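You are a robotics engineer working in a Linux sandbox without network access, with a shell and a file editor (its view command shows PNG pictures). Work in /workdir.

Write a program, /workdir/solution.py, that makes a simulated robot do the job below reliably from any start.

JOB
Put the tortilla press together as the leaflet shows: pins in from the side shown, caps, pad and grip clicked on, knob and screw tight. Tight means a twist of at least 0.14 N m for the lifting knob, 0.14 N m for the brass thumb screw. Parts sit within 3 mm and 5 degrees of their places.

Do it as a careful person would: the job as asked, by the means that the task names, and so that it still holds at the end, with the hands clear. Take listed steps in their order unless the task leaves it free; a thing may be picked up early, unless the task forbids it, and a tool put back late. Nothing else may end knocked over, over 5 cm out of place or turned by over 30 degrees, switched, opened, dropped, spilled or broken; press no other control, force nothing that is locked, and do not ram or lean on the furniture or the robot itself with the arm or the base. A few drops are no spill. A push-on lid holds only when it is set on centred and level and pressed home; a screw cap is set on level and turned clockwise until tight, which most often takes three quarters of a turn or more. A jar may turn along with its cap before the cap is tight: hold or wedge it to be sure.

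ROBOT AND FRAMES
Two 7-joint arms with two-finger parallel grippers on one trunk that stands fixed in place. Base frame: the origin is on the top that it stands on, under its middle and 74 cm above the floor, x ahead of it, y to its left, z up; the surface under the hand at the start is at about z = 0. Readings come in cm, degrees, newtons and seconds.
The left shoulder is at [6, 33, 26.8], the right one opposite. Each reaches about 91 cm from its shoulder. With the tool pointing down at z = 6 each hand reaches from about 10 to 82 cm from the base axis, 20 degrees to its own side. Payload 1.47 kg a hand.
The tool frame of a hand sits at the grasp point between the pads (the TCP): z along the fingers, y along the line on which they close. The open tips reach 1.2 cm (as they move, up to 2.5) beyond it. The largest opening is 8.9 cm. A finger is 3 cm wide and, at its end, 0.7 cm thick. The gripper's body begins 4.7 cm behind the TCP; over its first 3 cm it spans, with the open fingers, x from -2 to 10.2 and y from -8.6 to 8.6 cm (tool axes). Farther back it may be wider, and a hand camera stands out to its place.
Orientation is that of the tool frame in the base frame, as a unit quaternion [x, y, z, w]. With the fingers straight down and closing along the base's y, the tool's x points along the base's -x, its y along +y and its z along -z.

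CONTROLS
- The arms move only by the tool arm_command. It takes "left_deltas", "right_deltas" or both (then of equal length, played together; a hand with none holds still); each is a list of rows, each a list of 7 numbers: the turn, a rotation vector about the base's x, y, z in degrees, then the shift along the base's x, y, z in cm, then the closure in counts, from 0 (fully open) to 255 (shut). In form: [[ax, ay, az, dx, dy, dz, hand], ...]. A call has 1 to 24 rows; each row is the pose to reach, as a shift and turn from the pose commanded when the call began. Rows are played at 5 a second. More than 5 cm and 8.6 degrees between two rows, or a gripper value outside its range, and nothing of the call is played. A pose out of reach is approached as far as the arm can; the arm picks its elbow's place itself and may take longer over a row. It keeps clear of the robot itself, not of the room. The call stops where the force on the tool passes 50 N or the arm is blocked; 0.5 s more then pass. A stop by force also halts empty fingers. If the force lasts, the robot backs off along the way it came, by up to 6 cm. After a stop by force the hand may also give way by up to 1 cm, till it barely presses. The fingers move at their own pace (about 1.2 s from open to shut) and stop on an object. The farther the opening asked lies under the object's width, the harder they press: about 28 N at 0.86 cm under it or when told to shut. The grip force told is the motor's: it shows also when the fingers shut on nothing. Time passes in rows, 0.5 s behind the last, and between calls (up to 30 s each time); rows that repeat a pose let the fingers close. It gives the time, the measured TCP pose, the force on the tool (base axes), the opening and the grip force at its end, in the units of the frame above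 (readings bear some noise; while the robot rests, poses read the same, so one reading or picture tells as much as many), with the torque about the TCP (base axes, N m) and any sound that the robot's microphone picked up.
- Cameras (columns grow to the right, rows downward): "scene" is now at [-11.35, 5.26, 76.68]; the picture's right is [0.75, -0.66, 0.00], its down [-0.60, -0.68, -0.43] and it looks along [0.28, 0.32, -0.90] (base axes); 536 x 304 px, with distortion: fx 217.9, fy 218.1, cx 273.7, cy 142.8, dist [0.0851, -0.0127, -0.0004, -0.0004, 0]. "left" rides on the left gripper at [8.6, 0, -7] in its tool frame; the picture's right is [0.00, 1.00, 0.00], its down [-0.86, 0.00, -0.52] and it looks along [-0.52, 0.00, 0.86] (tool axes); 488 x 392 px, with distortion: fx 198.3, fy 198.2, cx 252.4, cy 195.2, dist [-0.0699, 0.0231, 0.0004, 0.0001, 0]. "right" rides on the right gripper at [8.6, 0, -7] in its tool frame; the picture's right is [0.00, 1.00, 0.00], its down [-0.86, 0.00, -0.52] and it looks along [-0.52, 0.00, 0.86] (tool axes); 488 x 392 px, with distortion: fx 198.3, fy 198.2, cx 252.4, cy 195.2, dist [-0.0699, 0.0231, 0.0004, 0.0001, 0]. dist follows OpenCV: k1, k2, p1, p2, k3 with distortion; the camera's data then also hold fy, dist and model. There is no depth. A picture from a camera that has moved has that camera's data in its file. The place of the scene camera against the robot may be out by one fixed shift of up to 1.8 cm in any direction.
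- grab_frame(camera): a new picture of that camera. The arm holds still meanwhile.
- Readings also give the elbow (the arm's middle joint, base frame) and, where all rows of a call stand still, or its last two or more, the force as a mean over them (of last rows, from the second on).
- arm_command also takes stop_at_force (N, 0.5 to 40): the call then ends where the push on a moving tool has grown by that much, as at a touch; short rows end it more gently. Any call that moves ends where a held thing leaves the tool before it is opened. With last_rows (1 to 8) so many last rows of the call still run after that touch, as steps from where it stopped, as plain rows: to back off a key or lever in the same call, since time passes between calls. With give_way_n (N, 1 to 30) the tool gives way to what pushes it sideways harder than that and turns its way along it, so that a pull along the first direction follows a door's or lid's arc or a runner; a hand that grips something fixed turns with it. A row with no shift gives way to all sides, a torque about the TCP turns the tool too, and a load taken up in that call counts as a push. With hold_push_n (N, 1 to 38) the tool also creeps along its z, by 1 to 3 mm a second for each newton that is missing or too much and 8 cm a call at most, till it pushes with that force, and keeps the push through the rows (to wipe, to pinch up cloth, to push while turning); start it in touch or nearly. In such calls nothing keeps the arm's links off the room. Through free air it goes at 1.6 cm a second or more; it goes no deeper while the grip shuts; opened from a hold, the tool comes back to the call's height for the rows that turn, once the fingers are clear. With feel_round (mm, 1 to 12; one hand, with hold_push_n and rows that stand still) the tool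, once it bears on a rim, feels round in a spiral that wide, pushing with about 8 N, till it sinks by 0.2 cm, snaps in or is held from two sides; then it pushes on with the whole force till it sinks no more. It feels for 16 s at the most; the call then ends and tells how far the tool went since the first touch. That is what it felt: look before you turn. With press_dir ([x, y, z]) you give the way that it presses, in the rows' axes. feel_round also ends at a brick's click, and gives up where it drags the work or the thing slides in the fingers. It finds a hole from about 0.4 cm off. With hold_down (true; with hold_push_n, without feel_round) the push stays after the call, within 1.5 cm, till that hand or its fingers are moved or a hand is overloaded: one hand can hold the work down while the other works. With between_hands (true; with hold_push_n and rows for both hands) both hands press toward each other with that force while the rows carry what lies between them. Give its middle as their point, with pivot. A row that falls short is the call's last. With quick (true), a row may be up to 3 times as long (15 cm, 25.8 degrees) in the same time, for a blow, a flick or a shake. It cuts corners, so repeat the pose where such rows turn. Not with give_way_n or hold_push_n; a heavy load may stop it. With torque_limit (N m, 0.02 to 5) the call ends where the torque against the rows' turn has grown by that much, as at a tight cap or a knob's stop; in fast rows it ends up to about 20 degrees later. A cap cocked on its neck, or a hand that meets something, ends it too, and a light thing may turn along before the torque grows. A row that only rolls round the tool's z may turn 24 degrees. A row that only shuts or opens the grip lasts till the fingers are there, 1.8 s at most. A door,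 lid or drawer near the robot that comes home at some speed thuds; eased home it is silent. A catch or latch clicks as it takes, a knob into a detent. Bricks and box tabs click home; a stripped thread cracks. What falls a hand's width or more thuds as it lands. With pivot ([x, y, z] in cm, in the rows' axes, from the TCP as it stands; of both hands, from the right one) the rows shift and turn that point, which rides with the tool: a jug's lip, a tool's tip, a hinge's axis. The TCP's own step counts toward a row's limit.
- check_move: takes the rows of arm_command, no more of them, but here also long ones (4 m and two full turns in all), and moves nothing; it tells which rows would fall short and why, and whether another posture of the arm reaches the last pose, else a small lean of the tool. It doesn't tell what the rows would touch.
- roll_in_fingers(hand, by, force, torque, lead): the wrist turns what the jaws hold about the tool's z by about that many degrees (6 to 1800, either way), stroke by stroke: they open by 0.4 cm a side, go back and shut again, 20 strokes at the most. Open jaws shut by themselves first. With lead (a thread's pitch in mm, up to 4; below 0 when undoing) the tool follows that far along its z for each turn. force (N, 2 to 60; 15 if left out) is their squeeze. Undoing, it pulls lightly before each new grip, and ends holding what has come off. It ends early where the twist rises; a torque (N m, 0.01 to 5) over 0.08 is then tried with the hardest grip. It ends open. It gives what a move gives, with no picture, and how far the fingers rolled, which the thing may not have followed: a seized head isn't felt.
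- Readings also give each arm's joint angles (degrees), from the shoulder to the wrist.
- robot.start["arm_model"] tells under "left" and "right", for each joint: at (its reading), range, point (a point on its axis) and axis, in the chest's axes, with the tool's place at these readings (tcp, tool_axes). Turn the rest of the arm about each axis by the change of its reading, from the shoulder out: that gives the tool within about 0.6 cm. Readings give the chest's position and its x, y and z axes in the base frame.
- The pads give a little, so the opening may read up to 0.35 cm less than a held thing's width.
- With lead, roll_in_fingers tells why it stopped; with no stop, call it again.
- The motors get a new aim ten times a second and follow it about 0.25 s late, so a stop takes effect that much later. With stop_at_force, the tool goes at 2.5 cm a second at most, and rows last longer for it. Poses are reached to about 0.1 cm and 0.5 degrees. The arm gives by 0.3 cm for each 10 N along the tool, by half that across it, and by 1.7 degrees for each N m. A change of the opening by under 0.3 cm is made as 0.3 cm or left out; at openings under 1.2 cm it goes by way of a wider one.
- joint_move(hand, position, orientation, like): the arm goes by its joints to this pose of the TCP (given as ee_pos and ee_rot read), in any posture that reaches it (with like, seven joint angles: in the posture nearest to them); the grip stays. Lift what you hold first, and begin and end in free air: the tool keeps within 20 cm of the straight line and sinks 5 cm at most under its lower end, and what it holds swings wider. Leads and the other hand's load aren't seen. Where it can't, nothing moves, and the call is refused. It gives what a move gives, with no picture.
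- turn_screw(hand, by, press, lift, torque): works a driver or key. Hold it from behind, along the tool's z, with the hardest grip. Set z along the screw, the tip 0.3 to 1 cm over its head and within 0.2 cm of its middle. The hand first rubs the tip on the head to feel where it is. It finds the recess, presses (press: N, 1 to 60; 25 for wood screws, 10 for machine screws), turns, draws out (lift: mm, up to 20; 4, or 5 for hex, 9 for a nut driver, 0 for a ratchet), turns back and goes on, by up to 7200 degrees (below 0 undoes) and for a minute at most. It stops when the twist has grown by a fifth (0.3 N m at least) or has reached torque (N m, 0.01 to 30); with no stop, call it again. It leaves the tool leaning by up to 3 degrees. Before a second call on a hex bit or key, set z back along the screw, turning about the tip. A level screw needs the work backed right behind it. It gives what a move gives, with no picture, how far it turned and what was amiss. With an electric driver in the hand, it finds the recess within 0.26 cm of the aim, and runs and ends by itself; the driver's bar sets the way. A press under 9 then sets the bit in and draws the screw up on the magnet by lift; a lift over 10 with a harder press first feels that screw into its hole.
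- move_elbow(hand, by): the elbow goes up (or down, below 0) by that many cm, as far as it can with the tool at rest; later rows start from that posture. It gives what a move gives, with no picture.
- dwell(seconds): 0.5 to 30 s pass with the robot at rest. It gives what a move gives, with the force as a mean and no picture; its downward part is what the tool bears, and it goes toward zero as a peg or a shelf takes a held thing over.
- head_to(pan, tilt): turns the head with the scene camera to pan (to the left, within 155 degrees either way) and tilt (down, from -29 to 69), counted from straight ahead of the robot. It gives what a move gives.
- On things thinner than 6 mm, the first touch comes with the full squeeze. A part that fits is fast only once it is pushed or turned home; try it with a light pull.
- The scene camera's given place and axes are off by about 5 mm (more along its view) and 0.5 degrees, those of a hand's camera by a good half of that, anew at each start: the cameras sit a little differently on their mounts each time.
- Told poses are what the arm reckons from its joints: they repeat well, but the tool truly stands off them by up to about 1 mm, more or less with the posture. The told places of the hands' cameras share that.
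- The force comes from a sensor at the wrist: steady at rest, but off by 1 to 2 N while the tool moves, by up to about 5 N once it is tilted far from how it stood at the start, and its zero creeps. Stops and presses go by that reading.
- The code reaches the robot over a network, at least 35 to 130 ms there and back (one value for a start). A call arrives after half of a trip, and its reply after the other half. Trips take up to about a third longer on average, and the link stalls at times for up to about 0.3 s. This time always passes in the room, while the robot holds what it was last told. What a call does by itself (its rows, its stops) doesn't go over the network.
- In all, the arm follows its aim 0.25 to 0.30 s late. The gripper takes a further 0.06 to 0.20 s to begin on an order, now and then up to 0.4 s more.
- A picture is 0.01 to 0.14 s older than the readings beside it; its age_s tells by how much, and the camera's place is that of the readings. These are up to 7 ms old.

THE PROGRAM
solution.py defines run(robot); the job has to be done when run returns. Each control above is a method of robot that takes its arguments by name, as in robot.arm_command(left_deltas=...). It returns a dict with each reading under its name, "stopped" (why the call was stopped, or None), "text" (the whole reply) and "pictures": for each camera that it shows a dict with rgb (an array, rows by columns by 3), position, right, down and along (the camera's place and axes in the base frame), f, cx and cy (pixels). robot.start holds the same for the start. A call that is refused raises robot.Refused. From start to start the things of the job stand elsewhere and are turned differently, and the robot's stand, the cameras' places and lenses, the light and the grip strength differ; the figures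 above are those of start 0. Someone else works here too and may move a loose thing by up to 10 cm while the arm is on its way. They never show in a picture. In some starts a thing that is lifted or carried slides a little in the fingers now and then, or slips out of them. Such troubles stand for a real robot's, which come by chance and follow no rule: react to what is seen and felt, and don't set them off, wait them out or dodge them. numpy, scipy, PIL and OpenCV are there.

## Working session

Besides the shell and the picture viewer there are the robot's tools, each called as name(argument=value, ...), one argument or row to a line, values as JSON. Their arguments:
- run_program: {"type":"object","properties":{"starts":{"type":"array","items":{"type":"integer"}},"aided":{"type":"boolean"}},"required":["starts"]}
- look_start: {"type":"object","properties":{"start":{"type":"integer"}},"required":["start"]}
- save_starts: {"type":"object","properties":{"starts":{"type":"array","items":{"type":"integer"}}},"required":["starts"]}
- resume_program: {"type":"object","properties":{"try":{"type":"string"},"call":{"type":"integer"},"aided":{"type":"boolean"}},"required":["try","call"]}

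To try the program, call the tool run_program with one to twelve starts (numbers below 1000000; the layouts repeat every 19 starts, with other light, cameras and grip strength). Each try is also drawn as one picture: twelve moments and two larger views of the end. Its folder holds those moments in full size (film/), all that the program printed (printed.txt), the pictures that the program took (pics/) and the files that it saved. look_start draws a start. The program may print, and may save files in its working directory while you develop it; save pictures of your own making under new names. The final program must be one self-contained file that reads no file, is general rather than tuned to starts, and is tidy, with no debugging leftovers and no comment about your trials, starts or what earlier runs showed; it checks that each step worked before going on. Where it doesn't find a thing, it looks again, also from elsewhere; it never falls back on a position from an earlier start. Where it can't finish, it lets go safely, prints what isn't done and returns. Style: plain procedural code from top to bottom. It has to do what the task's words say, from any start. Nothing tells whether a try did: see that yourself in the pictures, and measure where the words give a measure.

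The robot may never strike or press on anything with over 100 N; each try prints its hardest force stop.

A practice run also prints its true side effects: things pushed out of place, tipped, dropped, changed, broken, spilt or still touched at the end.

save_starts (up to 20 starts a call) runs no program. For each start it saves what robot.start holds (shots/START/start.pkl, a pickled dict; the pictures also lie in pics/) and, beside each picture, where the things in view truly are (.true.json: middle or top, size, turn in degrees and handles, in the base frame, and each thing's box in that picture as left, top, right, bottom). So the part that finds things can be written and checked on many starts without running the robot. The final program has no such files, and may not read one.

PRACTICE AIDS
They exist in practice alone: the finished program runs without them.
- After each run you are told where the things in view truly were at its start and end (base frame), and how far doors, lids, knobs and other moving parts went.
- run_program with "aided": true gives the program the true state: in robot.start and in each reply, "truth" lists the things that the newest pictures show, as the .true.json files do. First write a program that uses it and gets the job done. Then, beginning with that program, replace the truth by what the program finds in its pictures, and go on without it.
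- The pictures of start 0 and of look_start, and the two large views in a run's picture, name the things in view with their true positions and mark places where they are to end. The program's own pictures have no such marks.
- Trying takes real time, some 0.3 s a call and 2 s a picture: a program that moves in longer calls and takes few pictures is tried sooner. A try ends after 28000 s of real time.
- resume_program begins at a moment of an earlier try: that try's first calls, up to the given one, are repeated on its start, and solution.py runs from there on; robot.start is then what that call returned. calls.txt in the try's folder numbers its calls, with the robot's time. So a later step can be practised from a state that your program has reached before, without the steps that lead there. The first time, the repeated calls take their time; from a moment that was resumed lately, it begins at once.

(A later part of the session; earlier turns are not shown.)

```bash
cd /workdir; cat src/a_head.py src/b_shapes.py src/c_parts.py
```

```text
"""Assembles the tortilla press in the order of its leaflet. Lengths are in cm, angles in degrees."""
import itertools

import cv2
import numpy as np
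from scipy.spatial.transform import Rotation

X, Y, Z = np.eye(3)
inverse = np.linalg.inv


# ---------------------------------------------------------------- geometry

def unit(v):
    v = np.asarray(v, float)
    return v / (np.linalg.norm(v, axis=-1, keepdims=True) + 1e-12)


def turn(axis, degrees):
    return Rotation.from_rotvec(unit(axis) * np.radians(degrees)).as_matrix()


def frame(position=(0, 0, 0), axes=np.eye(3)):
    T = np.eye(4)
    T[:3, :3], T[:3, 3] = axes, position
    return T


def flat(x, y, yaw, z=0.0):
    return frame((x, y, z), turn(Z, yaw))


def at(T, points):
    return np.asarray(points, float) @ T[:3, :3].T + T[:3, 3]


def nudge(step):
    """The frame of a small shift (cm) and turn (radians)."""
    return frame(step[:3], Rotation.from_rotvec(step[3:]).as_matrix())


def heading(v):
    return float(np.degrees(np.arctan2(v[1], v[0])))


def wrap(degrees):
    return (degrees + 180.0) % 360.0 - 180.0


def angle(a, b):
    return float(np.degrees(np.arccos(np.clip(unit(a) @ unit(b), -1, 1))))


def rotation_between(A, B):
    return np.degrees(Rotation.from_matrix(B[:3, :3] @ A[:3, :3].T).as_rotvec())


def axes_about(z, x=None):
    """Axes with the given z, and x as near to the given one as it can be."""
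    z = unit(z)
    x = np.eye(3)[np.argmin(abs(z))] if x is None else np.asarray(x, float)
    x = unit(x - z * (x @ z))
    return np.column_stack([x, np.cross(z, x), z])


# ---------------------------------------------------------------- shapes
# A part is a list of convex pieces. Each has sharp edges (points with their directions), planes that
# bound it, for hiding what lies behind, and, if it is round, the data for its outline.

SPACING = 0.2


def line(a, b):
    a, b = np.array(a, float), np.array(b, float)
    n = max(2, int(np.linalg.norm(b - a) / SPACING + 0.37))
    return {"points": a + np.outer((np.arange(n) + 0.5) / n, b - a), "along": np.tile(unit(b - a), (n, 1))}


def ring(centre, normal, radius, first=0.0, last=360.0):
    u, v, _ = axes_about(normal).T
    n = int(np.clip(np.radians(last - first) * radius / SPACING + 0.37, 14, 150))
    t = np.radians(first + (last - first) * (np.arange(n) + 0.5) / n)[:, None]
    return {"points": np.array(centre, float) + radius * (np.cos(t) * u + np.sin(t) * v),
            "along": np.cos(t) * v - np.sin(t) * u}


def joined(edges, **more):
    return {"points": np.vstack([np.zeros((0, 3))] + [e["points"] for e in edges]),
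            "along": np.vstack([np.zeros((0, 3))] + [e["along"] for e in edges]), **more}


def prism(section, x0, x1, edges=True):
    """A convex anticlockwise section in y and z, drawn out along x."""
    lines, planes = [], [[1, 0, 0, x1], [-1, 0, 0, -x0]]
    for a, b in zip(section, section[1:] + section[:1]):
        normal = unit([0, b[1] - a[1], a[0] - b[0]])
        planes.append([*normal, normal[1:] @ a])
        lines += [line((x0, *a), (x1, *a)), line((x0, *a), (x0, *b)), line((x1, *a), (x1, *b))]
    corners = np.array([(x, *corner) for corner in section for x in (x0, x1)], float)
    return joined(lines if edges else [], planes=np.array(planes, float), corners=corners)


def block(x0, x1, y0, y1, z0, z1, edges=True):
    return prism([(y0, z0), (y1, z0), (y1, z1), (y0, z1)], min(x0, x1), max(x0, x1), edges)


def rod(a, b, ra, rb=None, ends=(True, True)):
    a, b, rb = np.array(a, float), np.array(b, float), ra if rb is None else rb
    u, v, w = axes_about(b - a).T
    sides = 32 if ra > 3 else 16
    t = np.linspace(0, 2 * np.pi, sides, endpoint=False)[:, None]
    out = np.cos(t) * u + np.sin(t) * v
    normals = unit(out + w * (ra - rb) / np.linalg.norm(b - a))
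    planes = np.c_[normals, np.sum(normals * (a + out * ra * np.cos(np.pi / sides)), axis=1)]
    planes = np.vstack([planes, [*w, w @ b], [*-w, -w @ a]])
    rims = [ring(c, w, r) for c, r, wanted in zip((a, b), (ra, rb), ends) if wanted]
    return joined(rims, planes=planes, corners=np.vstack([a + ra * out, b + rb * out]), round=(a, b, ra, rb))


def upright(x, y, z0, z1, r0, r1=None, ends=(True, True)):
    return rod((x, y, z0), (x, y, z1), r0, r1, ends)


def edges_from(part, eye):
    """The sharp edges of a part, and the outlines of its round pieces as seen from the eye."""
    edges = list(part)
    for piece in part:
        if "round" in piece:
            a, b, ra, rb = piece["round"]
            u, v, w = axes_about(b - a, eye - a).T
            lean = (ra - rb) / np.linalg.norm(b - a)
            c = np.clip((ra - lean * (eye - a) @ w) / max((eye - a) @ u, 1e-6), -1, 1)
            for side in (-1, 1):
                out = c * u + side * np.sqrt(1 - c * c) * v
                edges.append(line(a + ra * out, b + rb * out))
    edges = joined(edges)
    return edges["points"], edges["along"]


def hidden_by(part, eye, points):
    hidden = np.zeros(len(points), bool)
    for piece in part:
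        if "planes" in piece:
            normals, limits = piece["planes"][:, :3], piece["planes"][:, 3] - 0.025
            rate = (eye - points) @ normals.T
            cut = (limits - points @ normals.T) / np.where(abs(rate) < 1e-9, 1e-9, rate)
            enter = np.where(rate <= -1e-9, cut, 0).max(axis=1)
            leave = np.where(rate > -1e-9, cut, 1).min(axis=1)
            hidden |= np.maximum(enter, 0) < leave
    return hidden


# ---------------------------------------------------------------- the parts
# The press has its origin under the middle of the base; y points to the plate's hinge, x to the liner's tab.
# Round parts have their origin at the end that goes on first, and z pointing away from it.

HINGE_Y, HINGE_Z, LUG_X = 9.6, 3.6, 2.9
BOARD_TOP = 0.8
OPEN_GAP = 8.9


def base_shape():
    part = [upright(0, 0, 0.5, 2.15, 7.8, ends=(True, False)), ring((0, 0, 2.56), Z, 7.8, 14, 346),
            ring((0, 0, 2.56), Z, 7.13, 14, 346)]
    for end in (-1, 1):
        top, half = (3.33, LUG_X) if end > 0 else (3.44, 2.73)
        part += [block(-LUG_X, LUG_X, *sorted((end * 7.0, end * 11.4)), 0.5, 2.4, edges=False),
                 block(-LUG_X, LUG_X, *sorted((end * 10.85, end * 11.4)), 2.3, 3.33, edges=False),
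                 line((-half, end * 11.4, top), (half, end * 11.4, top)),
                 line((-half, end * 10.85, top), (half, end * 10.85, top)),
                 line((-LUG_X, end * 11.4, 0.5), (LUG_X, end * 11.4, 0.5))]
        for side in (-1, 1):
            inner, outer, y = side * 1.89, side * 2.89, end * HINGE_Y
            part += [line((side * half, end * 11.4, top), (side * half, end * 10.85, top)),
                     line((outer, end * 11.4, 0.5), (outer, end * 11.4, 3.33)),
                     line((outer, end * 7.3, 0.5), (outer, end * 11.4, 0.5)),
                     line((outer, end * 7.3, 2.4), (outer, end * 8.4, 2.4)),
                     line((outer, end * 8.4, 2.4), (inner, end * 8.4, 2.4)),
                     rod((inner, y, HINGE_Z), (outer, y, HINGE_Z), 1.18, ends=(False, False)),
                     block(inner, outer, y - 1.18, y + 1.18, 2.3, HINGE_Z, edges=False)]
            for x in (inner, outer):
                part += [ring((x, y, HINGE_Z), X, 1.18, 0, 180), ring((x, y, HINGE_Z), X, 0.44),
                         line((x, end * 8.42, 2.4), (x, end * 8.42, HINGE_Z))]
    return part


def board_shape():
    part = [block(-10.5, 10.5, -14, 14, 0, BOARD_TOP), block(-8.4, -6.7, 6.2, 7.2, BOARD_TOP, 5.2, edges=False),
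            upright(6.4, 10.8, BOARD_TOP, 2.05, 0.9, ends=(False, True))]
    part += [block(x - 0.3, x + 0.3, y - 0.7, y + 0.7, BOARD_TOP, 2.1, edges=False) for x in (-0.55, 3.8) for y in (-11.42, -6.42)]
    part += [block(8.5, 8.95, y - 0.1, y + 0.1, BOARD_TOP, 1.8, edges=False) for y in (-12.42, -10.42, -7.42, -5.42)]
    return part + [block(x - 0.1, x + 0.1, y - 0.3, y + 0.3, BOARD_TOP, 1.8, edges=False) for x in (-2.15, 0.45) for y in (3.1, 8.4)]


def barrel(y, z):
    return [rod((-1.8, y, z), (1.8, y, z), 1.19), ring((-1.8, y, z), X, 0.43), ring((1.8, y, z), X, 0.43)]


def bore(z, radius):
    return ring((0, 0, z), Z, radius)


SHAPES = {
    "base": base_shape(),
    "liner": [upright(0, 0, 0, 0.35, 7.0, ends=(False, False)), ring((0, 0, 0.35), Z, 7.0, 13.5, 346.5),
              line((6.85, 1.6, 0.35), (8.6, 1.6, 0.35)), line((6.85, -1.6, 0.35), (8.6, -1.6, 0.35)),
              block(8.62, 9.98, -1.6, 1.6, 0, 2.4)],
    "plate": [upright(0, 0, 0, 0.58, 7.8, ends=(False, True)), block(-0.55, 0.55, -5.45, 7.4, 0.55, 2.07),
              upright(0, 0, 0.58, 2.16, 1.2), upright(0, 0, 2.16, 3.05, 0.37),
              upright(-5, -2.2, 0.58, 1.12, 0.79), upright(-5, -2.2, 1.12, 2.26, 0.24),
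              upright(5, -2.2, 0.58, 1.85, 0.9), ring((5, -2.2, 1.85), Z, 0.3),
              block(-1.8, 1.8, 7.0, 9.2, 0.2, 1.28)] + barrel(HINGE_Y, 1.1),
    "lever": [prism([(2.37, 2.62), (12.5, 2.62), (12.5, 3.87), (1.13, 3.87)], -0.68, 0.68),
              prism([(-0.45, 0.8), (1.03, 0.8), (2.37, 2.62), (1.13, 3.87)], -0.68, 0.68),
              rod((0, 12.5, 3.25), (0, 19.36, 3.25), 0.59, ends=(False, False)),
              rod((0, 19.36, 3.25), (0, 19.65, 3.25), 0.59, 0.4, ends=(False, True))] + barrel(0, 0),
    "pin": [upright(0, 0, 0, 0.35, 0.14, 0.28, ends=(True, False)), upright(0, 0, 0.35, 7.3, 0.28, ends=(False, False)),
            upright(0, 0, 7.3, 9.1, 0.78)],
    "cap": [upright(0, 0, 0, 1.78, 0.79), bore(0, 0.36)],
    "grip": [upright(0, 0, 0, 7.5, 1.09), upright(0, 0, 7.5, 7.8, 1.09, 0.82, ends=(False, True)), bore(0, 0.73)],
    "pad": [upright(0, 0, 0, 1.27, 1.2), upright(0, 0, 1.27, 1.4, 1.2, 1.05, ends=(False, False)), bore(0, 0.45)],
    "knob": [upright(0, 0, 0, 1.6, 0.78), upright(0, 0, 1.6, 2.6, 1.39),
             upright(0, 0, 2.6, 2.9, 1.39, 1.1, ends=(False, True)), bore(0, 0.3)],
    "screw": [upright(0, 0, 0, 1.0, 0.27), upright(0, 0, 1.0, 1.5, 0.6), upright(0, 0, 1.5, 2.62, 1.25)],
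    "board": board_shape(),
}
CORNERS = {kind: np.vstack([piece["corners"] for piece in part if "corners" in piece]) for kind, part in SHAPES.items()}
MIDDLE = {kind: (points.min(axis=0) + points.max(axis=0)) / 2 for kind, points in CORNERS.items()}
COLOUR = {"base": "red", "board": "brown", "liner": "white", "plate": "metal", "lever": "metal", "pin": "metal",
          "cap": "blue", "grip": "dark", "pad": "white", "knob": "dark", "screw": "gold"}
# The tilts of the axis at which a round part can lie at rest.
RESTS = {"pin": (85.5,), "cap": (90, 0, 180), "grip": (90,), "pad": (0, 180, 90), "knob": (0, 180, 90, 69),
         "screw": (0, 180, 90, 57)}

# Each part's place in the press: the part that bears it, and its frame there.
SEATS = {
    "liner": ("base", frame((0, 0, 2.2))),
    "plate": ("base", frame((0, 0, 2.55))),
    "back pin": ("base", frame((4.3, HINGE_Y, HINGE_Z), axes_about(-X, Z))),
    "back cap": ("base", frame((3.05, HINGE_Y, HINGE_Z), axes_about(X, Z))),
    "pad": ("plate", frame((0, 0, 2.16))),
    "knob": ("plate", frame((-5, -2.2, 1.12))),
    "screw": ("plate", frame((5, -2.2, 0.85))),
    "lever": ("base", frame((0, -HINGE_Y, HINGE_Z))),
    "front pin": ("base", frame((4.3, -HINGE_Y, HINGE_Z), axes_about(-X, Z))),
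    "front cap": ("base", frame((3.05, -HINGE_Y, HINGE_Z), axes_about(X, Z))),
    "grip": ("lever", frame((0, 12.45, 3.25), axes_about(Y, Z))),
}
# The cradles of the parts board.
CRADLES = {
    "lever": frame((-7.55, -10.5, 2.0)),
    "grip": frame((-0.85, 1.8, 1.9), axes_about(Y, Z)),
    "back pin": frame((6.35, -6.42, 2.1), axes_about(-X, Z)),
    "front pin": frame((6.35, -11.42, 2.1), axes_about(-X, Z)),
    "back cap": frame((7.95, -6.42, 1.6), axes_about(X, Z)),
    "front cap": frame((7.95, -11.42, 1.6), axes_about(X, Z)),
}


def kind_of(name):
    return name.split()[-1]


def shape_of(name):
    return SHAPES[kind_of(name)]


def middle_of(name, T):
    return at(T, MIDDLE[kind_of(name)])


def resting(name, middle, yaw, tilt=0.0, floor=0.0):
    """The frame of a part that lies on a floor with its middle over a point."""
    kind = kind_of(name)
    R = turn(Z, yaw) @ turn(Y, tilt) @ turn(X, -11.2 if kind == "lever" else 0)
    lowest = 0.0 if kind == "base" else (CORNERS[kind] @ R[2]).min()
    return frame((*(np.asarray(middle)[:2] - (R @ MIDDLE[kind])[:2]), floor - lowest), R)


def tip_reach(opening):
    """How far the finger tips reach beyond the tool's origin."""
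    return np.sqrt(5.5 ** 2 - (3.55 - (OPEN_GAP - opening) / 2) ** 2) - 3.0


def finger_shapes(opening):
    """The pads, with their edges, and the rest of the gripper as far as it hides things."""
    tip, part = tip_reach(opening), []
    for side in (-1, 1):
        y = side * opening / 2
        part += [block(-1.5, 1.5, *sorted((y, y + side * 0.72)), tip - 3.7, tip),
                 block(-1.2, 1.2, *sorted((y + side * 0.3, y + side * 1.4)), tip - 5.0, tip - 1.6, edges=False),
                 block(-1.8, 1.8, *sorted((y + side * 0.1, y + side * 2.2)), -5.0, tip - 3.4, edges=False),
                 block(-1.8, 1.8, *sorted((y + side * 0.5, y + side * 5.0)), -7.0, -2.9, edges=False)]
    return part + [block(-2.3, 2.3, -5.5, 5.5, -8, -4.5, edges=False)]
```

```bash
cd /workdir; cat src/d_fit.py src/e_fit.py src/f_arms.py src/g_find.py
```

```text
# ---------------------------------------------------------------- cameras

MOUNT = {}   # each hand camera's frame in its tool's axes


def make_view(picture, camera, tool_frame, opening, robot_parts, loads):
    told = Rotation.from_matrix(np.column_stack([picture["right"], picture["down"], picture["along"]])).as_matrix()
    MOUNT.setdefault(camera, inverse(tool_frame) @ frame(picture["position"], told))
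    return {"camera": camera, "tool": tool_frame, "gap": opening, "hand": (finger_shapes(opening), tool_frame),
            "rgb": picture["rgb"], "soft": cv2.GaussianBlur(picture["rgb"].astype(np.float32), (0, 0), 0.7),
            "focal": np.array([picture["f"], picture.get("fy", picture["f"])]),
            "centre": np.array([picture["cx"], picture["cy"]]),
            "dist": np.array(picture.get("dist", np.zeros(5)), float), "robot": robot_parts, "loads": loads}


def eye_of(view):
    return view["tool"] @ MOUNT[view["camera"]]


def pixels(view, local):
    """Where points that are given in the camera's axes show in its picture."""
    k1, k2, p1, p2, k3 = view["dist"]
    depth = np.maximum(local[..., 2], 0.05)
    x, y = np.clip(local[..., 0] / depth, -2, 2), np.clip(local[..., 1] / depth, -2, 2)
    r = x * x + y * y
    radial = 1 + r * (k1 + r * (k2 + r * k3))
    bent = np.stack([x * radial + 2 * p1 * x * y + p2 * (r + 2 * x * x),
                     y * radial + 2 * p2 * x * y + p1 * (r + 2 * y * y)], axis=-1)
    return view["centre"] + view["focal"] * bent


def project(view, points):
    return pixels(view, at(inverse(eye_of(view)), points))


def sample(image, uv):
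    uv = np.asarray(uv, np.float32)
    rows = uv.reshape(-1, uv.shape[-2], 2)
    values = cv2.remap(image, rows, None, cv2.INTER_LINEAR, borderMode=cv2.BORDER_REPLICATE)
    return values.reshape(uv.shape[:-1] + image.shape[2:])


def in_picture(view, uv, margin=3):
    height, width = view["rgb"].shape[:2]
    return (uv[..., 0] > margin) & (uv[..., 0] < width - 1 - margin) & (uv[..., 1] > margin) & (uv[..., 1] < height - 1 - margin)


def edge_offsets(view, uv, normals, reach):
    """Offset along each normal to the likeliest colour edge within reach (pixels), and that edge's strength."""
    steps = np.arange(-reach - 1.5, reach + 1.51, 0.5)
    across = uv[:, None] + steps[:, None] * normals[:, None]
    along = (normals[:, ::-1] * [1, -1])[:, None]
    profile = sum(sample(view["soft"], across + k * along) for k in (-1.0, 0.0, 1.0)) / 3
    level = (profile[:, 2:] + profile[:, :-2]).mean(axis=2) / 2
    slope = np.linalg.norm(profile[:, 2:] - profile[:, :-2], axis=2) / np.sqrt(level + 25) * 10
    before, middle, after = slope[:, :-2], slope[:, 1:-1], slope[:, 2:]
    where = steps[2:-2] + 0.25 * (after - before) / np.maximum(2 * middle - before - after, 1e-6)
    worth = np.minimum(middle, 30) * np.exp(-1.5 * (where / (reach + 0.5)) ** 2) * ((middle >= before) & (middle > after))
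    rows, best = np.arange(len(uv)), worth.argmax(axis=1)
    found = worth[rows, best] > 0
    return np.where(found, where[rows, best], 0.0), np.where(found, middle[rows, best], 0.0)


# ---------------------------------------------------------------- fitting shapes to pictures

# How freely a fit may shift (cm) and turn (radians) a part, along and about the axes of its pivot.
ON_FLOOR = np.array([1.0, 1.0, 0.03, 0.003, 0.003, 0.2])
AS_TAKEN = np.array([0.1, 0.03, 0.005, 0.001, 0.001, 0.005])
SLID = np.array([0.03, 0.03, 0.3, 0.001, 0.1, 0.005])
IN_PLACE = np.array([0.4, 0.4, 0.08, 0.003, 0.003, 0.015])
# Fresh starts for a fit that may have caught the wrong edges.
NEARBY = [flat(*start) for start in ((0, 0, 0), (0.7, 0, 0), (-0.7, 0, 0), (0, 0.7, 0), (0, -0.7, 0), (0, 0, 4), (0, 0, -4))]


def seen_edges(view, part, T, others=()):
    """The edge points of a part at T that a view shows: in the part's axes, in pixels, and their normals there."""
    eye = eye_of(view)
    local = inverse(eye) @ T
    origin = at(inverse(T), eye[:3, 3])
    points, along = edges_from(part, origin)
    keep = in_picture(view, pixels(view, at(local, points))) & (at(local, points)[:, 2] > 2)
    points, along = points[keep], along[keep]
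    for other, place in [(part, T), view["hand"], *others]:
        keep = ~hidden_by(other, at(inverse(place), eye[:3, 3]), at(inverse(place) @ T, points))
        points, along = points[keep], along[keep]
    uv = pixels(view, at(local, points))
    direction = pixels(view, at(local, points + 0.01 * along)) - uv
    return points, uv, unit(direction)[:, ::-1] * [1, -1]


def slopes(view, local, points, uv, normals):
    """How the points move along their normals for each small shift and turn of their frame."""
    moved = [pixels(view, at(local @ nudge(step), points)) for step in np.eye(6) * 1e-4]
    return np.column_stack([np.sum((m - uv) * normals, axis=1) for m in moved]) / 1e-4


def edge_weights(offsets, strengths, reach):
    return np.clip((strengths - 2.5) / 10, 0, 1) / (1 + (offsets / (0.3 * reach)) ** 2)


def fit(name, T, views, freedom=ON_FLOOR, pivot=None, others=(), held=False, reaches=(8, 6, 4, 3, 2, 1.5)):
    """Moves a part's frame till its edges lie on those of the pictures. Gives the frame and the share that do.

    For a held part, the frame and the pivot are given in the tool's axes."""
    pivot = frame(middle_of(name, T)) if pivot is None else pivot
    total, share = np.zeros(6), 0.0
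    for reach in reaches:
        H, g, met = np.diag(1 / freedom ** 2), -total / freedom ** 2, []
        for view in views:
            carrier = view["tool"] if held else np.eye(4)
            points, uv, normals = seen_edges(view, shape_of(name), carrier @ T, [*others, *([] if held else view["loads"])])
            if len(points) < 6:
                continue
            offsets, strengths = edge_offsets(view, uv, normals, reach)
            J = slopes(view, inverse(eye_of(view)) @ carrier @ pivot, at(inverse(pivot) @ T, points), uv, normals)
            weights = edge_weights(offsets, strengths, reach) * 0.5
            H, g = H + J.T @ (J * weights[:, None]), g + J.T @ (weights * offsets)
            met.append((abs(offsets) < 1.1) & (strengths > 4))
        if not met:
            return T, 0.0
        step = np.linalg.solve(H, g)
        T, total, share = pivot @ nudge(step) @ inverse(pivot) @ T, total + step, float(np.concatenate(met).mean())
    return T, share


def finger_edges(opening):
    """Points and directions of those edges of the fingers that stand out against the room."""
    tip, y, edges = tip_reach(opening) - 0.208, opening / 2 + 0.018, []
    ends = [((-1.2, y, tip + 0.096), (1.2, y, tip + 0.096)), ((-1.514, y, tip - 3.3), (-1.514, y, tip - 0.4)),
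            ((1.5, y + 0.3, tip), (1.5, y + 0.6, tip)), ((1.5, y + 0.679, tip - 1.3), (1.5, y + 0.679, tip - 0.2))]
    if opening < 6:
        ends += [((1.2, y + 1.182, tip - 3.0), (1.2, y + 1.182, tip - 2.1)),
                 ((1.2, y + 0.95, tip - 1.461), (1.2, y + 1.1, tip - 1.461))]
    for mirror in ([1, 1, 1], [1, -1, 1]):
        edges += [line(np.multiply(a, mirror), np.multiply(b, mirror)) for a, b in ends]
    return joined(edges)


def fit_mount(views):
    """How a camera truly sits on its hand, from the hand's own fingers. Gives its frame and the share of edges met."""
    told = MOUNT[views[0]["camera"]]
    spread, best = np.array([0.25, 0.25, 0.3, 0.004, 0.004, 0.004]), (told, 0.0)
    for start in [np.zeros(3), *(0.3 * np.eye(3)), *(-0.3 * np.eye(3))]:
        error = np.r_[start, 0, 0, 0]
        for reach in (8, 6, 4, 3, 2, 1.5, 1.5):
            H, g, met = np.diag(1 / spread ** 2), -error / spread ** 2, []
            for view in views:
                local, edges = inverse(told @ nudge(error)), finger_edges(view["gap"])
                points = at(local, edges["points"])
                uv = pixels(view, points)
                normals = unit(pixels(view, at(local, edges["points"] + 0.01 * edges["along"])) - uv)[:, ::-1] * [1, -1]
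                offsets, strengths = edge_offsets(view, uv, normals, reach)
                J, weights = -slopes(view, np.eye(4), points, uv, normals), 2 * edge_weights(offsets, strengths, reach)
                H, g = H + J.T @ (J * weights[:, None]), g + J.T @ (weights * offsets)
                met.append(np.exp(-(offsets / 0.7) ** 2) * (strengths > 4))
            error = error + np.linalg.solve(H, g)
        best = max(best, (told @ nudge(error), np.concatenate(met).mean()), key=lambda result: result[1])
    return best


# ---------------------------------------------------------------- the arms' geometry

HANDS = ("left", "right")
OTHER = {"left": "right", "right": "left"}
SHOULDER = {"left": np.array([6.0, 33.0, 26.8]), "right": np.array([6.0, -33.0, 26.8])}
LINKS = np.array([[0, 0, 0], [0, 0, 0], [0, 0, 29.3], [5.25, 0, 0], [-7.75, 0, 34.25], [0, 0, 0], [-7.6, 0, 9.7]])
JOINT_LOW = np.array([-171, -112, -171, 1, -171, -91, -171.0])
JOINT_HIGH = np.array([171, 114, 171, 178.5, 171, 174, 171.0])


def chain(hand, joints):
    """For rows of joint angles: the tool's frames, and the place and axis of each joint."""
    side = -1.0 if hand == "left" else 1.0
    R, p, places, axes = np.tile(np.eye(3), (len(joints), 1, 1)), SHOULDER[hand], [], []
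    for i, angles in enumerate(np.radians(joints).T):
        p, axis = p + R @ LINKS[i], Y if i % 2 else Z * side
        places.append(p)
        axes.append(R @ axis)
        R = R @ Rotation.from_rotvec(np.outer(angles, axis)).as_matrix()
    tools = np.tile(np.eye(4), (len(joints), 1, 1))
    tools[:, :3, :3], tools[:, :3, 3] = R * [-1, -1, 1], p + R[:, :, 2] * 15.0
    return tools, np.stack(places, axis=1), np.stack(axes, axis=1)


def postures(hand, tools):
    """Joint angles, with the elbow up, for each of some tool frames; and which of the frames they reach."""
    side = -1.0 if hand == "left" else 1.0
    wrist = tools[:, :3, 3] - tools[:, :3, 2] * 24.7 - SHOULDER[hand]
    q = np.tile([0, -10, 0, 120, 0, 70, 0.0], (len(tools), 1))
    q[:, 0] = side * np.degrees(np.arctan2(wrist[:, 1], wrist[:, 0]))
    rest = chain(hand, q)[0][:, :3, :3].transpose(0, 2, 1) @ tools[:, :3, :3]
    q[:, 6] = side * np.degrees(np.arctan2(rest[:, 1, 0] - rest[:, 0, 1], rest[:, 0, 0] + rest[:, 1, 1]))
    for count in range(32):
        reached, places, axes = chain(hand, q)
        turns = Rotation.from_matrix(tools[:, :3, :3] @ reached[:, :3, :3].transpose(0, 2, 1)).as_rotvec()
        error = np.c_[tools[:, :3, 3] - reached[:, :3, 3], 20 * turns]
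        J = np.concatenate([np.cross(axes, reached[:, None, :3, 3] - places), 20 * axes], axis=2)
        if count > 20:
            J *= ((q > JOINT_LOW) & (q < JOINT_HIGH))[:, :, None]
        solver = J @ np.linalg.inv(J.transpose(0, 2, 1) @ J + 0.3 * np.eye(6))
        step = np.degrees(solver @ error[:, :, None])
        if count < 18:
            step += (np.eye(7) - solver @ J.transpose(0, 2, 1)) @ (q * [0, 0, -0.5, 0, -0.1, 0, 0])[:, :, None]
        q = q + step[:, :, 0] / np.maximum(1, abs(step).max(axis=1) / 20)
        q[:, 6] = wrap(q[:, 6])
        q = np.clip(q, JOINT_LOW, JOINT_HIGH)
    return q, np.linalg.norm(error, axis=1) < 0.05


def pointing_down(position, yaw, lean=0.0):
    """The tool pointing down with its camera towards yaw, its tip swung away from that side by lean."""
    return frame(position, turn(Z, yaw) @ turn(Y, lean) @ np.diag([1.0, -1.0, -1.0]))


def robot_shapes(joints, viewer):
    """The trunk and the arms, roughly, as they may show in the picture of one hand's camera."""
    part = [upright(0, 0, 0, 8, 5.8), rod((0, 0, 8), (-3, 0, 25), 4.5), rod((-3, 0, 25), (-6, 0, 45), 4.5)]
    for hand in HANDS:
        tools, places, _ = chain(hand, np.array([joints[hand]], float))
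        foot, links = SHOULDER[hand] * [1, 1, 0], places[0]
        bones = [(foot, links[1], 5.6), (links[1], links[2], 8), (links[3], links[4], 6.5)]
        if hand != viewer:
            bones.append((links[5], tools[0, :3, 3], 11))
        part.append(upright(foot[0], foot[1], 0, 1.5, 6.8))
        part += [rod(a + (b - a) * k / 4, a + (b - a) * (k + 1) / 4, r) for a, b, r in bones for k in range(4)]
    return part


# ---------------------------------------------------------------- finding parts by their colours

CELL = 0.25
CORNER = np.array([-15.0, -60.0])
GRID = np.stack(np.meshgrid(np.arange(380), np.arange(680), indexing="ij"), axis=-1) * CELL + CORNER
WOOD = {}


def cells(points):
    """Row and column indices of points in the maps of the table."""
    index = np.rint((np.asarray(points)[..., :2] - CORNER) / CELL).astype(np.int32)
    return np.clip(index[..., 0], 0, GRID.shape[0] - 1), np.clip(index[..., 1], 0, GRID.shape[1] - 1)


def fill_hull(image, uv, value):
    hull = cv2.convexHull(np.rint(uv * 8).astype(np.int32))
    cv2.fillConvexPoly(image, hull, float(value), shift=3)


def covered(view, part, T):
    """The pixels that a shape covers."""
    mask, local = np.zeros(view["rgb"].shape[:2], np.uint8), inverse(eye_of(view)) @ T
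    for piece in part:
        if "corners" in piece and at(local, piece["corners"])[:, 2].min() > 1.5:
            fill_hull(mask, pixels(view, at(local, piece["corners"])), 1)
    return mask


def grown(mask, by):
    return cv2.dilate(mask, cv2.getStructuringElement(cv2.MORPH_ELLIPSE, (2 * by + 1, 2 * by + 1)))


def ramp(values, start, end):
    return np.clip((values - start) / (end - start), 0, 1)


def colours(view):
    """How much each pixel looks like each sort of surface, judged against the table's wood; and which show the room."""
    if "colours" not in view:
        own = [covered(view, part, T) for part, T in (view["hand"], (view["robot"], np.eye(4)), *view["loads"])]
        room = 1 - grown(np.max(own, axis=0), 3)
        red, green, blue = np.log(view["soft"] + 6).transpose(2, 0, 1)
        tones = np.stack([green, red - green, green - blue], axis=-1)
        wood = WOOD.get(view["camera"], np.array([4.8, 0.2, 0.35]))
        for tolerance in ([0.7, 0.1, 0.12], [0.3, 0.05, 0.06]):
            alike = (abs(tones - wood) < tolerance).all(axis=-1) & (room > 0)
            if alike.mean() > 0.04:
                bright = tones[alike][tones[alike][:, 0] > np.percentile(tones[alike][:, 0], 90) - 0.35]
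                wood = np.median(bright, axis=0)
        WOOD.setdefault(view["camera"], wood)
        light, warm, yellow = (tones - wood).transpose(2, 0, 1)
        grey = ramp(warm, -0.05, -0.12) * ramp(yellow, -0.12, -0.21) * ramp(yellow, -0.62, -0.5)
        glint = ramp(view["soft"][..., 0], 225, 245) * ramp(yellow, -0.1, 0.05) * ramp(light, 0.4, 0.55)
        view["colours"] = {
            "room": room.astype(np.float32), "light": light,
            "white": grey * ramp(light, -0.25, 0.1), "metal": grey * ramp(light, -0.7, -0.4), "dark": grey * ramp(light, -0.15, -0.45),
            "gold": np.maximum(ramp(yellow, 0.15, 0.35) * ramp(abs(warm), 0.2, 0.13), glint),
            "blue": ramp(yellow, -0.48, -0.62), "red": ramp(warm - yellow, 0.3, 0.45) * ramp(yellow, -0.05, -0.12),
            "wood": ramp(abs(warm), 0.12, 0.07) * ramp(abs(yellow), 0.2, 0.12) * ramp(light, -0.6, -0.35),
            "brown": ramp(abs(warm - 0.05), 0.14, 0.09) * ramp(abs(yellow + 0.09), 0.16, 0.1) * ramp(light, -0.15, -0.35)}
    return view["colours"]


def shows(view, point):
    local = at(inverse(eye_of(view)), [point])
    uv = pixels(view, local)
    return bool(local[0, 2] > 2 and in_picture(view, uv, 8)[0] and sample(colours(view)["room"], uv[None])[0, 0] > 0.5)


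def from_above(views, sorts, height):
    """Maps of some sorts of surface on a level plane, and of where any view shows that plane."""
    sums = np.zeros(GRID.shape[:2] + (len(sorts) + 1,), np.float32)
    plane = np.dstack([GRID, np.full(GRID.shape[:2], height)])
    for view in views:
        local = at(inverse(eye_of(view)), plane)
        uv, tones = pixels(view, local), colours(view)
        steep = (eye_of(view)[2, 3] - height) / np.linalg.norm(local, axis=-1)
        weight = sample(tones["room"], uv) * in_picture(view, uv) * (local[..., 2] > 2) * steep ** 8
        sums += np.dstack([sample(tones[sort], uv) * weight for sort in sorts] + [weight])
    seen = sums[..., -1] > 1e-3
    return [sums[..., i] / np.maximum(sums[..., -1], 1e-3) * seen for i in range(len(sorts))], seen.astype(np.float32)


def likely_places(name, views, allowed, count):
    """The middles and yaws at which the outline of a part fits its colour best, seen from above."""
    kind = kind_of(name)
    small = kind in ("cap", "pad", "knob", "screw")
    sorts = {COLOUR[kind]} | {COLOUR[disc] for disc in ("liner", "plate") if BEARER.get(disc) == name}
    (wood, brown, *own), seen = from_above(views, ("wood", "brown", *sorts), 0.8 if kind in ("liner", "plate", "board") else 1.6)
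    own, half = np.minimum(sum(own), 1), int((np.ptp(CORNERS[kind], axis=0).max() * 0.65 + 2.5) / CELL)
    best, best_yaw = np.full(own.shape, -9.0, np.float32), np.zeros(own.shape)
    for yaw in [0] if small else range(0, 360, 10):
        inside, T = np.zeros((2 * half + 1,) * 2, np.uint8), resting(name, (0, 0), yaw, RESTS.get(kind, (0,))[0])
        for piece in shape_of(name):
            if "corners" in piece:
                fill_hull(inside, at(T, piece["corners"])[:, 1::-1] / CELL + half, 1)
        around = grown(inside, 6) - grown(inside, 2)
        if small:
            inside = 1 - grown(1 - inside, 1)
        share = [cv2.filter2D(layer, -1, (mask / mask.sum()).astype(np.float32), borderType=cv2.BORDER_CONSTANT)
                 for layer, mask in ((own, inside), (seen, inside), (own, around), (np.minimum(wood + brown, 1), around), (seen, around))]
        score = share[0] / np.maximum(share[1], 0.7) + (0.5 * share[3] - share[2]) / np.maximum(share[4], 0.5)
        best, best_yaw = np.maximum(best, score), np.where(score > best, yaw, best_yaw)
    best[~allowed] = -9
    places = []
    for _ in range(count):
        peak = np.unravel_index(best.argmax(), best.shape)
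        if best[peak] > 0.5:
            places.append((GRID[peak], best_yaw[peak], float(best[peak])))
        best[np.linalg.norm(GRID - GRID[peak], axis=-1) < (3 if small else 8)] = -9
    return places


def colour_match(name, T, views):
    """How much more of the part's colour lies inside its outline than around it."""
    inner, outer = [], []
    for view in views:
        tones, mask = colours(view), covered(view, shape_of(name), T)
        free = tones["room"] > 0
        for part, place in borne_by(name, T):
            free &= covered(view, part, place) == 0
        own = tones[COLOUR[kind_of(name)]]
        inner.append(own[free & (grown(1 - mask, 1) == 0)])
        outer.append(own[free & (grown(mask, 4) > grown(mask, 1))])
    inner, outer = np.concatenate(inner), np.concatenate(outer)
    return float(inner.mean() - outer.mean()) if min(len(inner), len(outer)) > 5 else 0.0


def ends_match(name, T, views):
    """Above zero where the part's open end shows a hole and its closed end none, below zero the other way round."""
    kind, votes = kind_of(name), [0.0]
    if kind not in ("pad", "cap", "grip"):
        return 0.0
    radius, length = CORNERS[kind][:, 0].max(), CORNERS[kind][:, 2].max()
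    for view in views:
        for end, outward in ((0.0, -1), (length, 1)):
            centre = at(T, (0, 0, end))
            facing = unit(eye_of(view)[:3, 3] - centre) @ T[:3, 2] * outward
            spots = project(view, at(T, np.vstack([ring((0, 0, end), Z, share * radius)["points"][:14] for share in (0.2, 0.8)])))
            if facing > 0.25 and in_picture(view, spots).all() and sample(colours(view)["room"], spots[None]).min() > 0:
                light = sample(colours(view)["light"], spots[None])[0]
                hole = ramp(np.median(light[14:]) - np.percentile(light[:14], 30), 0.04, 0.16)
                votes.append(-outward * (2 * hole - 1))
    return float(np.sum(votes) / max(1, len(votes) - 1))


def judged(name, T, views, freedom=ON_FLOOR, reaches=(8, 6, 4, 3, 2, 1.5)):
    """Fits a part; gives a mark for the fit, at best about 2, and the frame."""
    T, share = fit(name, T, views, freedom, others=neighbours(name, T), reaches=reaches)
    return share + colour_match(name, T, views) + 0.2 * ends_match(name, T, views), T


def best_rest(name, middle, floor, views):
    """Tries all the ways in which a round part can lie near a point. Gives the best mark and frame."""
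    tries = [resting(name, middle, yaw, tilt, floor) for tilt in RESTS[kind_of(name)]
             for yaw in ([0] if tilt in (0, 180) else range(0, 360, 30))]
    tries = [fit(name, T, views, reaches=(8, 5, 3)) for T in tries]
    tries.sort(key=lambda found: -found[1] - colour_match(name, found[0], views) - (abs(found[0][2, 2]) > 0.99))
    return max((judged(name, T, views, reaches=(4, 3, 2, 1.5)) for T, _ in tries[:7]), key=lambda found: found[0])


def stripe_match(T, views):
    """How much whiter the front wall of a base is than its back wall."""
    whiteness = [0.0]
    for view in views:
        spots = project(view, at(T, [[(x, end * 11.15, 3.4) for x in np.linspace(-2, 2, 9)] for end in (-1, 1)]))
        shown = in_picture(view, spots) * sample(colours(view)["room"], spots)
        grey = sample(colours(view)["metal"] * ramp(colours(view)["light"], -0.5, -0.2), spots)
        whiteness.append(float(np.mean((grey - 0.3) * shown, axis=1) @ [1, -1]))
    return max(whiteness, key=abs)


def search(name, views, allowed):
    """Looks for a part all over some views. Gives the best mark and frame."""
    kind, found = kind_of(name), [(0.0, None)]
    floors = heights({other: T for other, T in all_but(name).items() if other in ("base", "board", "liner", "plate")})
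    for middle, yaw, score in likely_places(name, views, allowed, 3):
        near = [view for view in views if shows(view, (*middle, 1.0))]
        near = sorted(near, key=lambda view: np.linalg.norm(eye_of(view)[:2, 3] - middle))[:3]
        if not near:
            continue
        floor = 0.0 if kind in ("base", "board") else float(np.median(floors[np.linalg.norm(GRID - middle, axis=-1) < 1]))
        if kind in RESTS:
            tries = [best_rest(name, middle, floor, near)]
        elif kind in ("liner", "plate"):
            tries = [judged(name, resting(name, middle, yaw, 0, floor) @ flat(0, 0, turned), near) for turned in range(0, 360, 30)]
        else:
            starts = NEARBY if family(name) and score > 0.9 else NEARBY[:1]
            tries = [judged(name, resting(name, middle, yaw + turned, 0, floor) @ start, near) for turned in (0, 180) for start in starts]
        if kind in ("base", "board") and name in WORLD:
            tries = [(mark + 0.2 * T[:3, 0] @ WORLD[name][:3, 0], T) for mark, T in tries]
        elif kind == "base":
            tries = [(mark + 0.4 * stripe_match(T, near), T) for mark, T in tries]
        elif kind == "board":
            tries = [(mark + 0.2 * sum(colour_match(part, T @ CRADLES[part], near) for part in CRADLES), T) for mark, T in tries]
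        found += [(mark + score - 1.3, T) for mark, T in tries]
    return max(found, key=lambda tried: tried[0])
```

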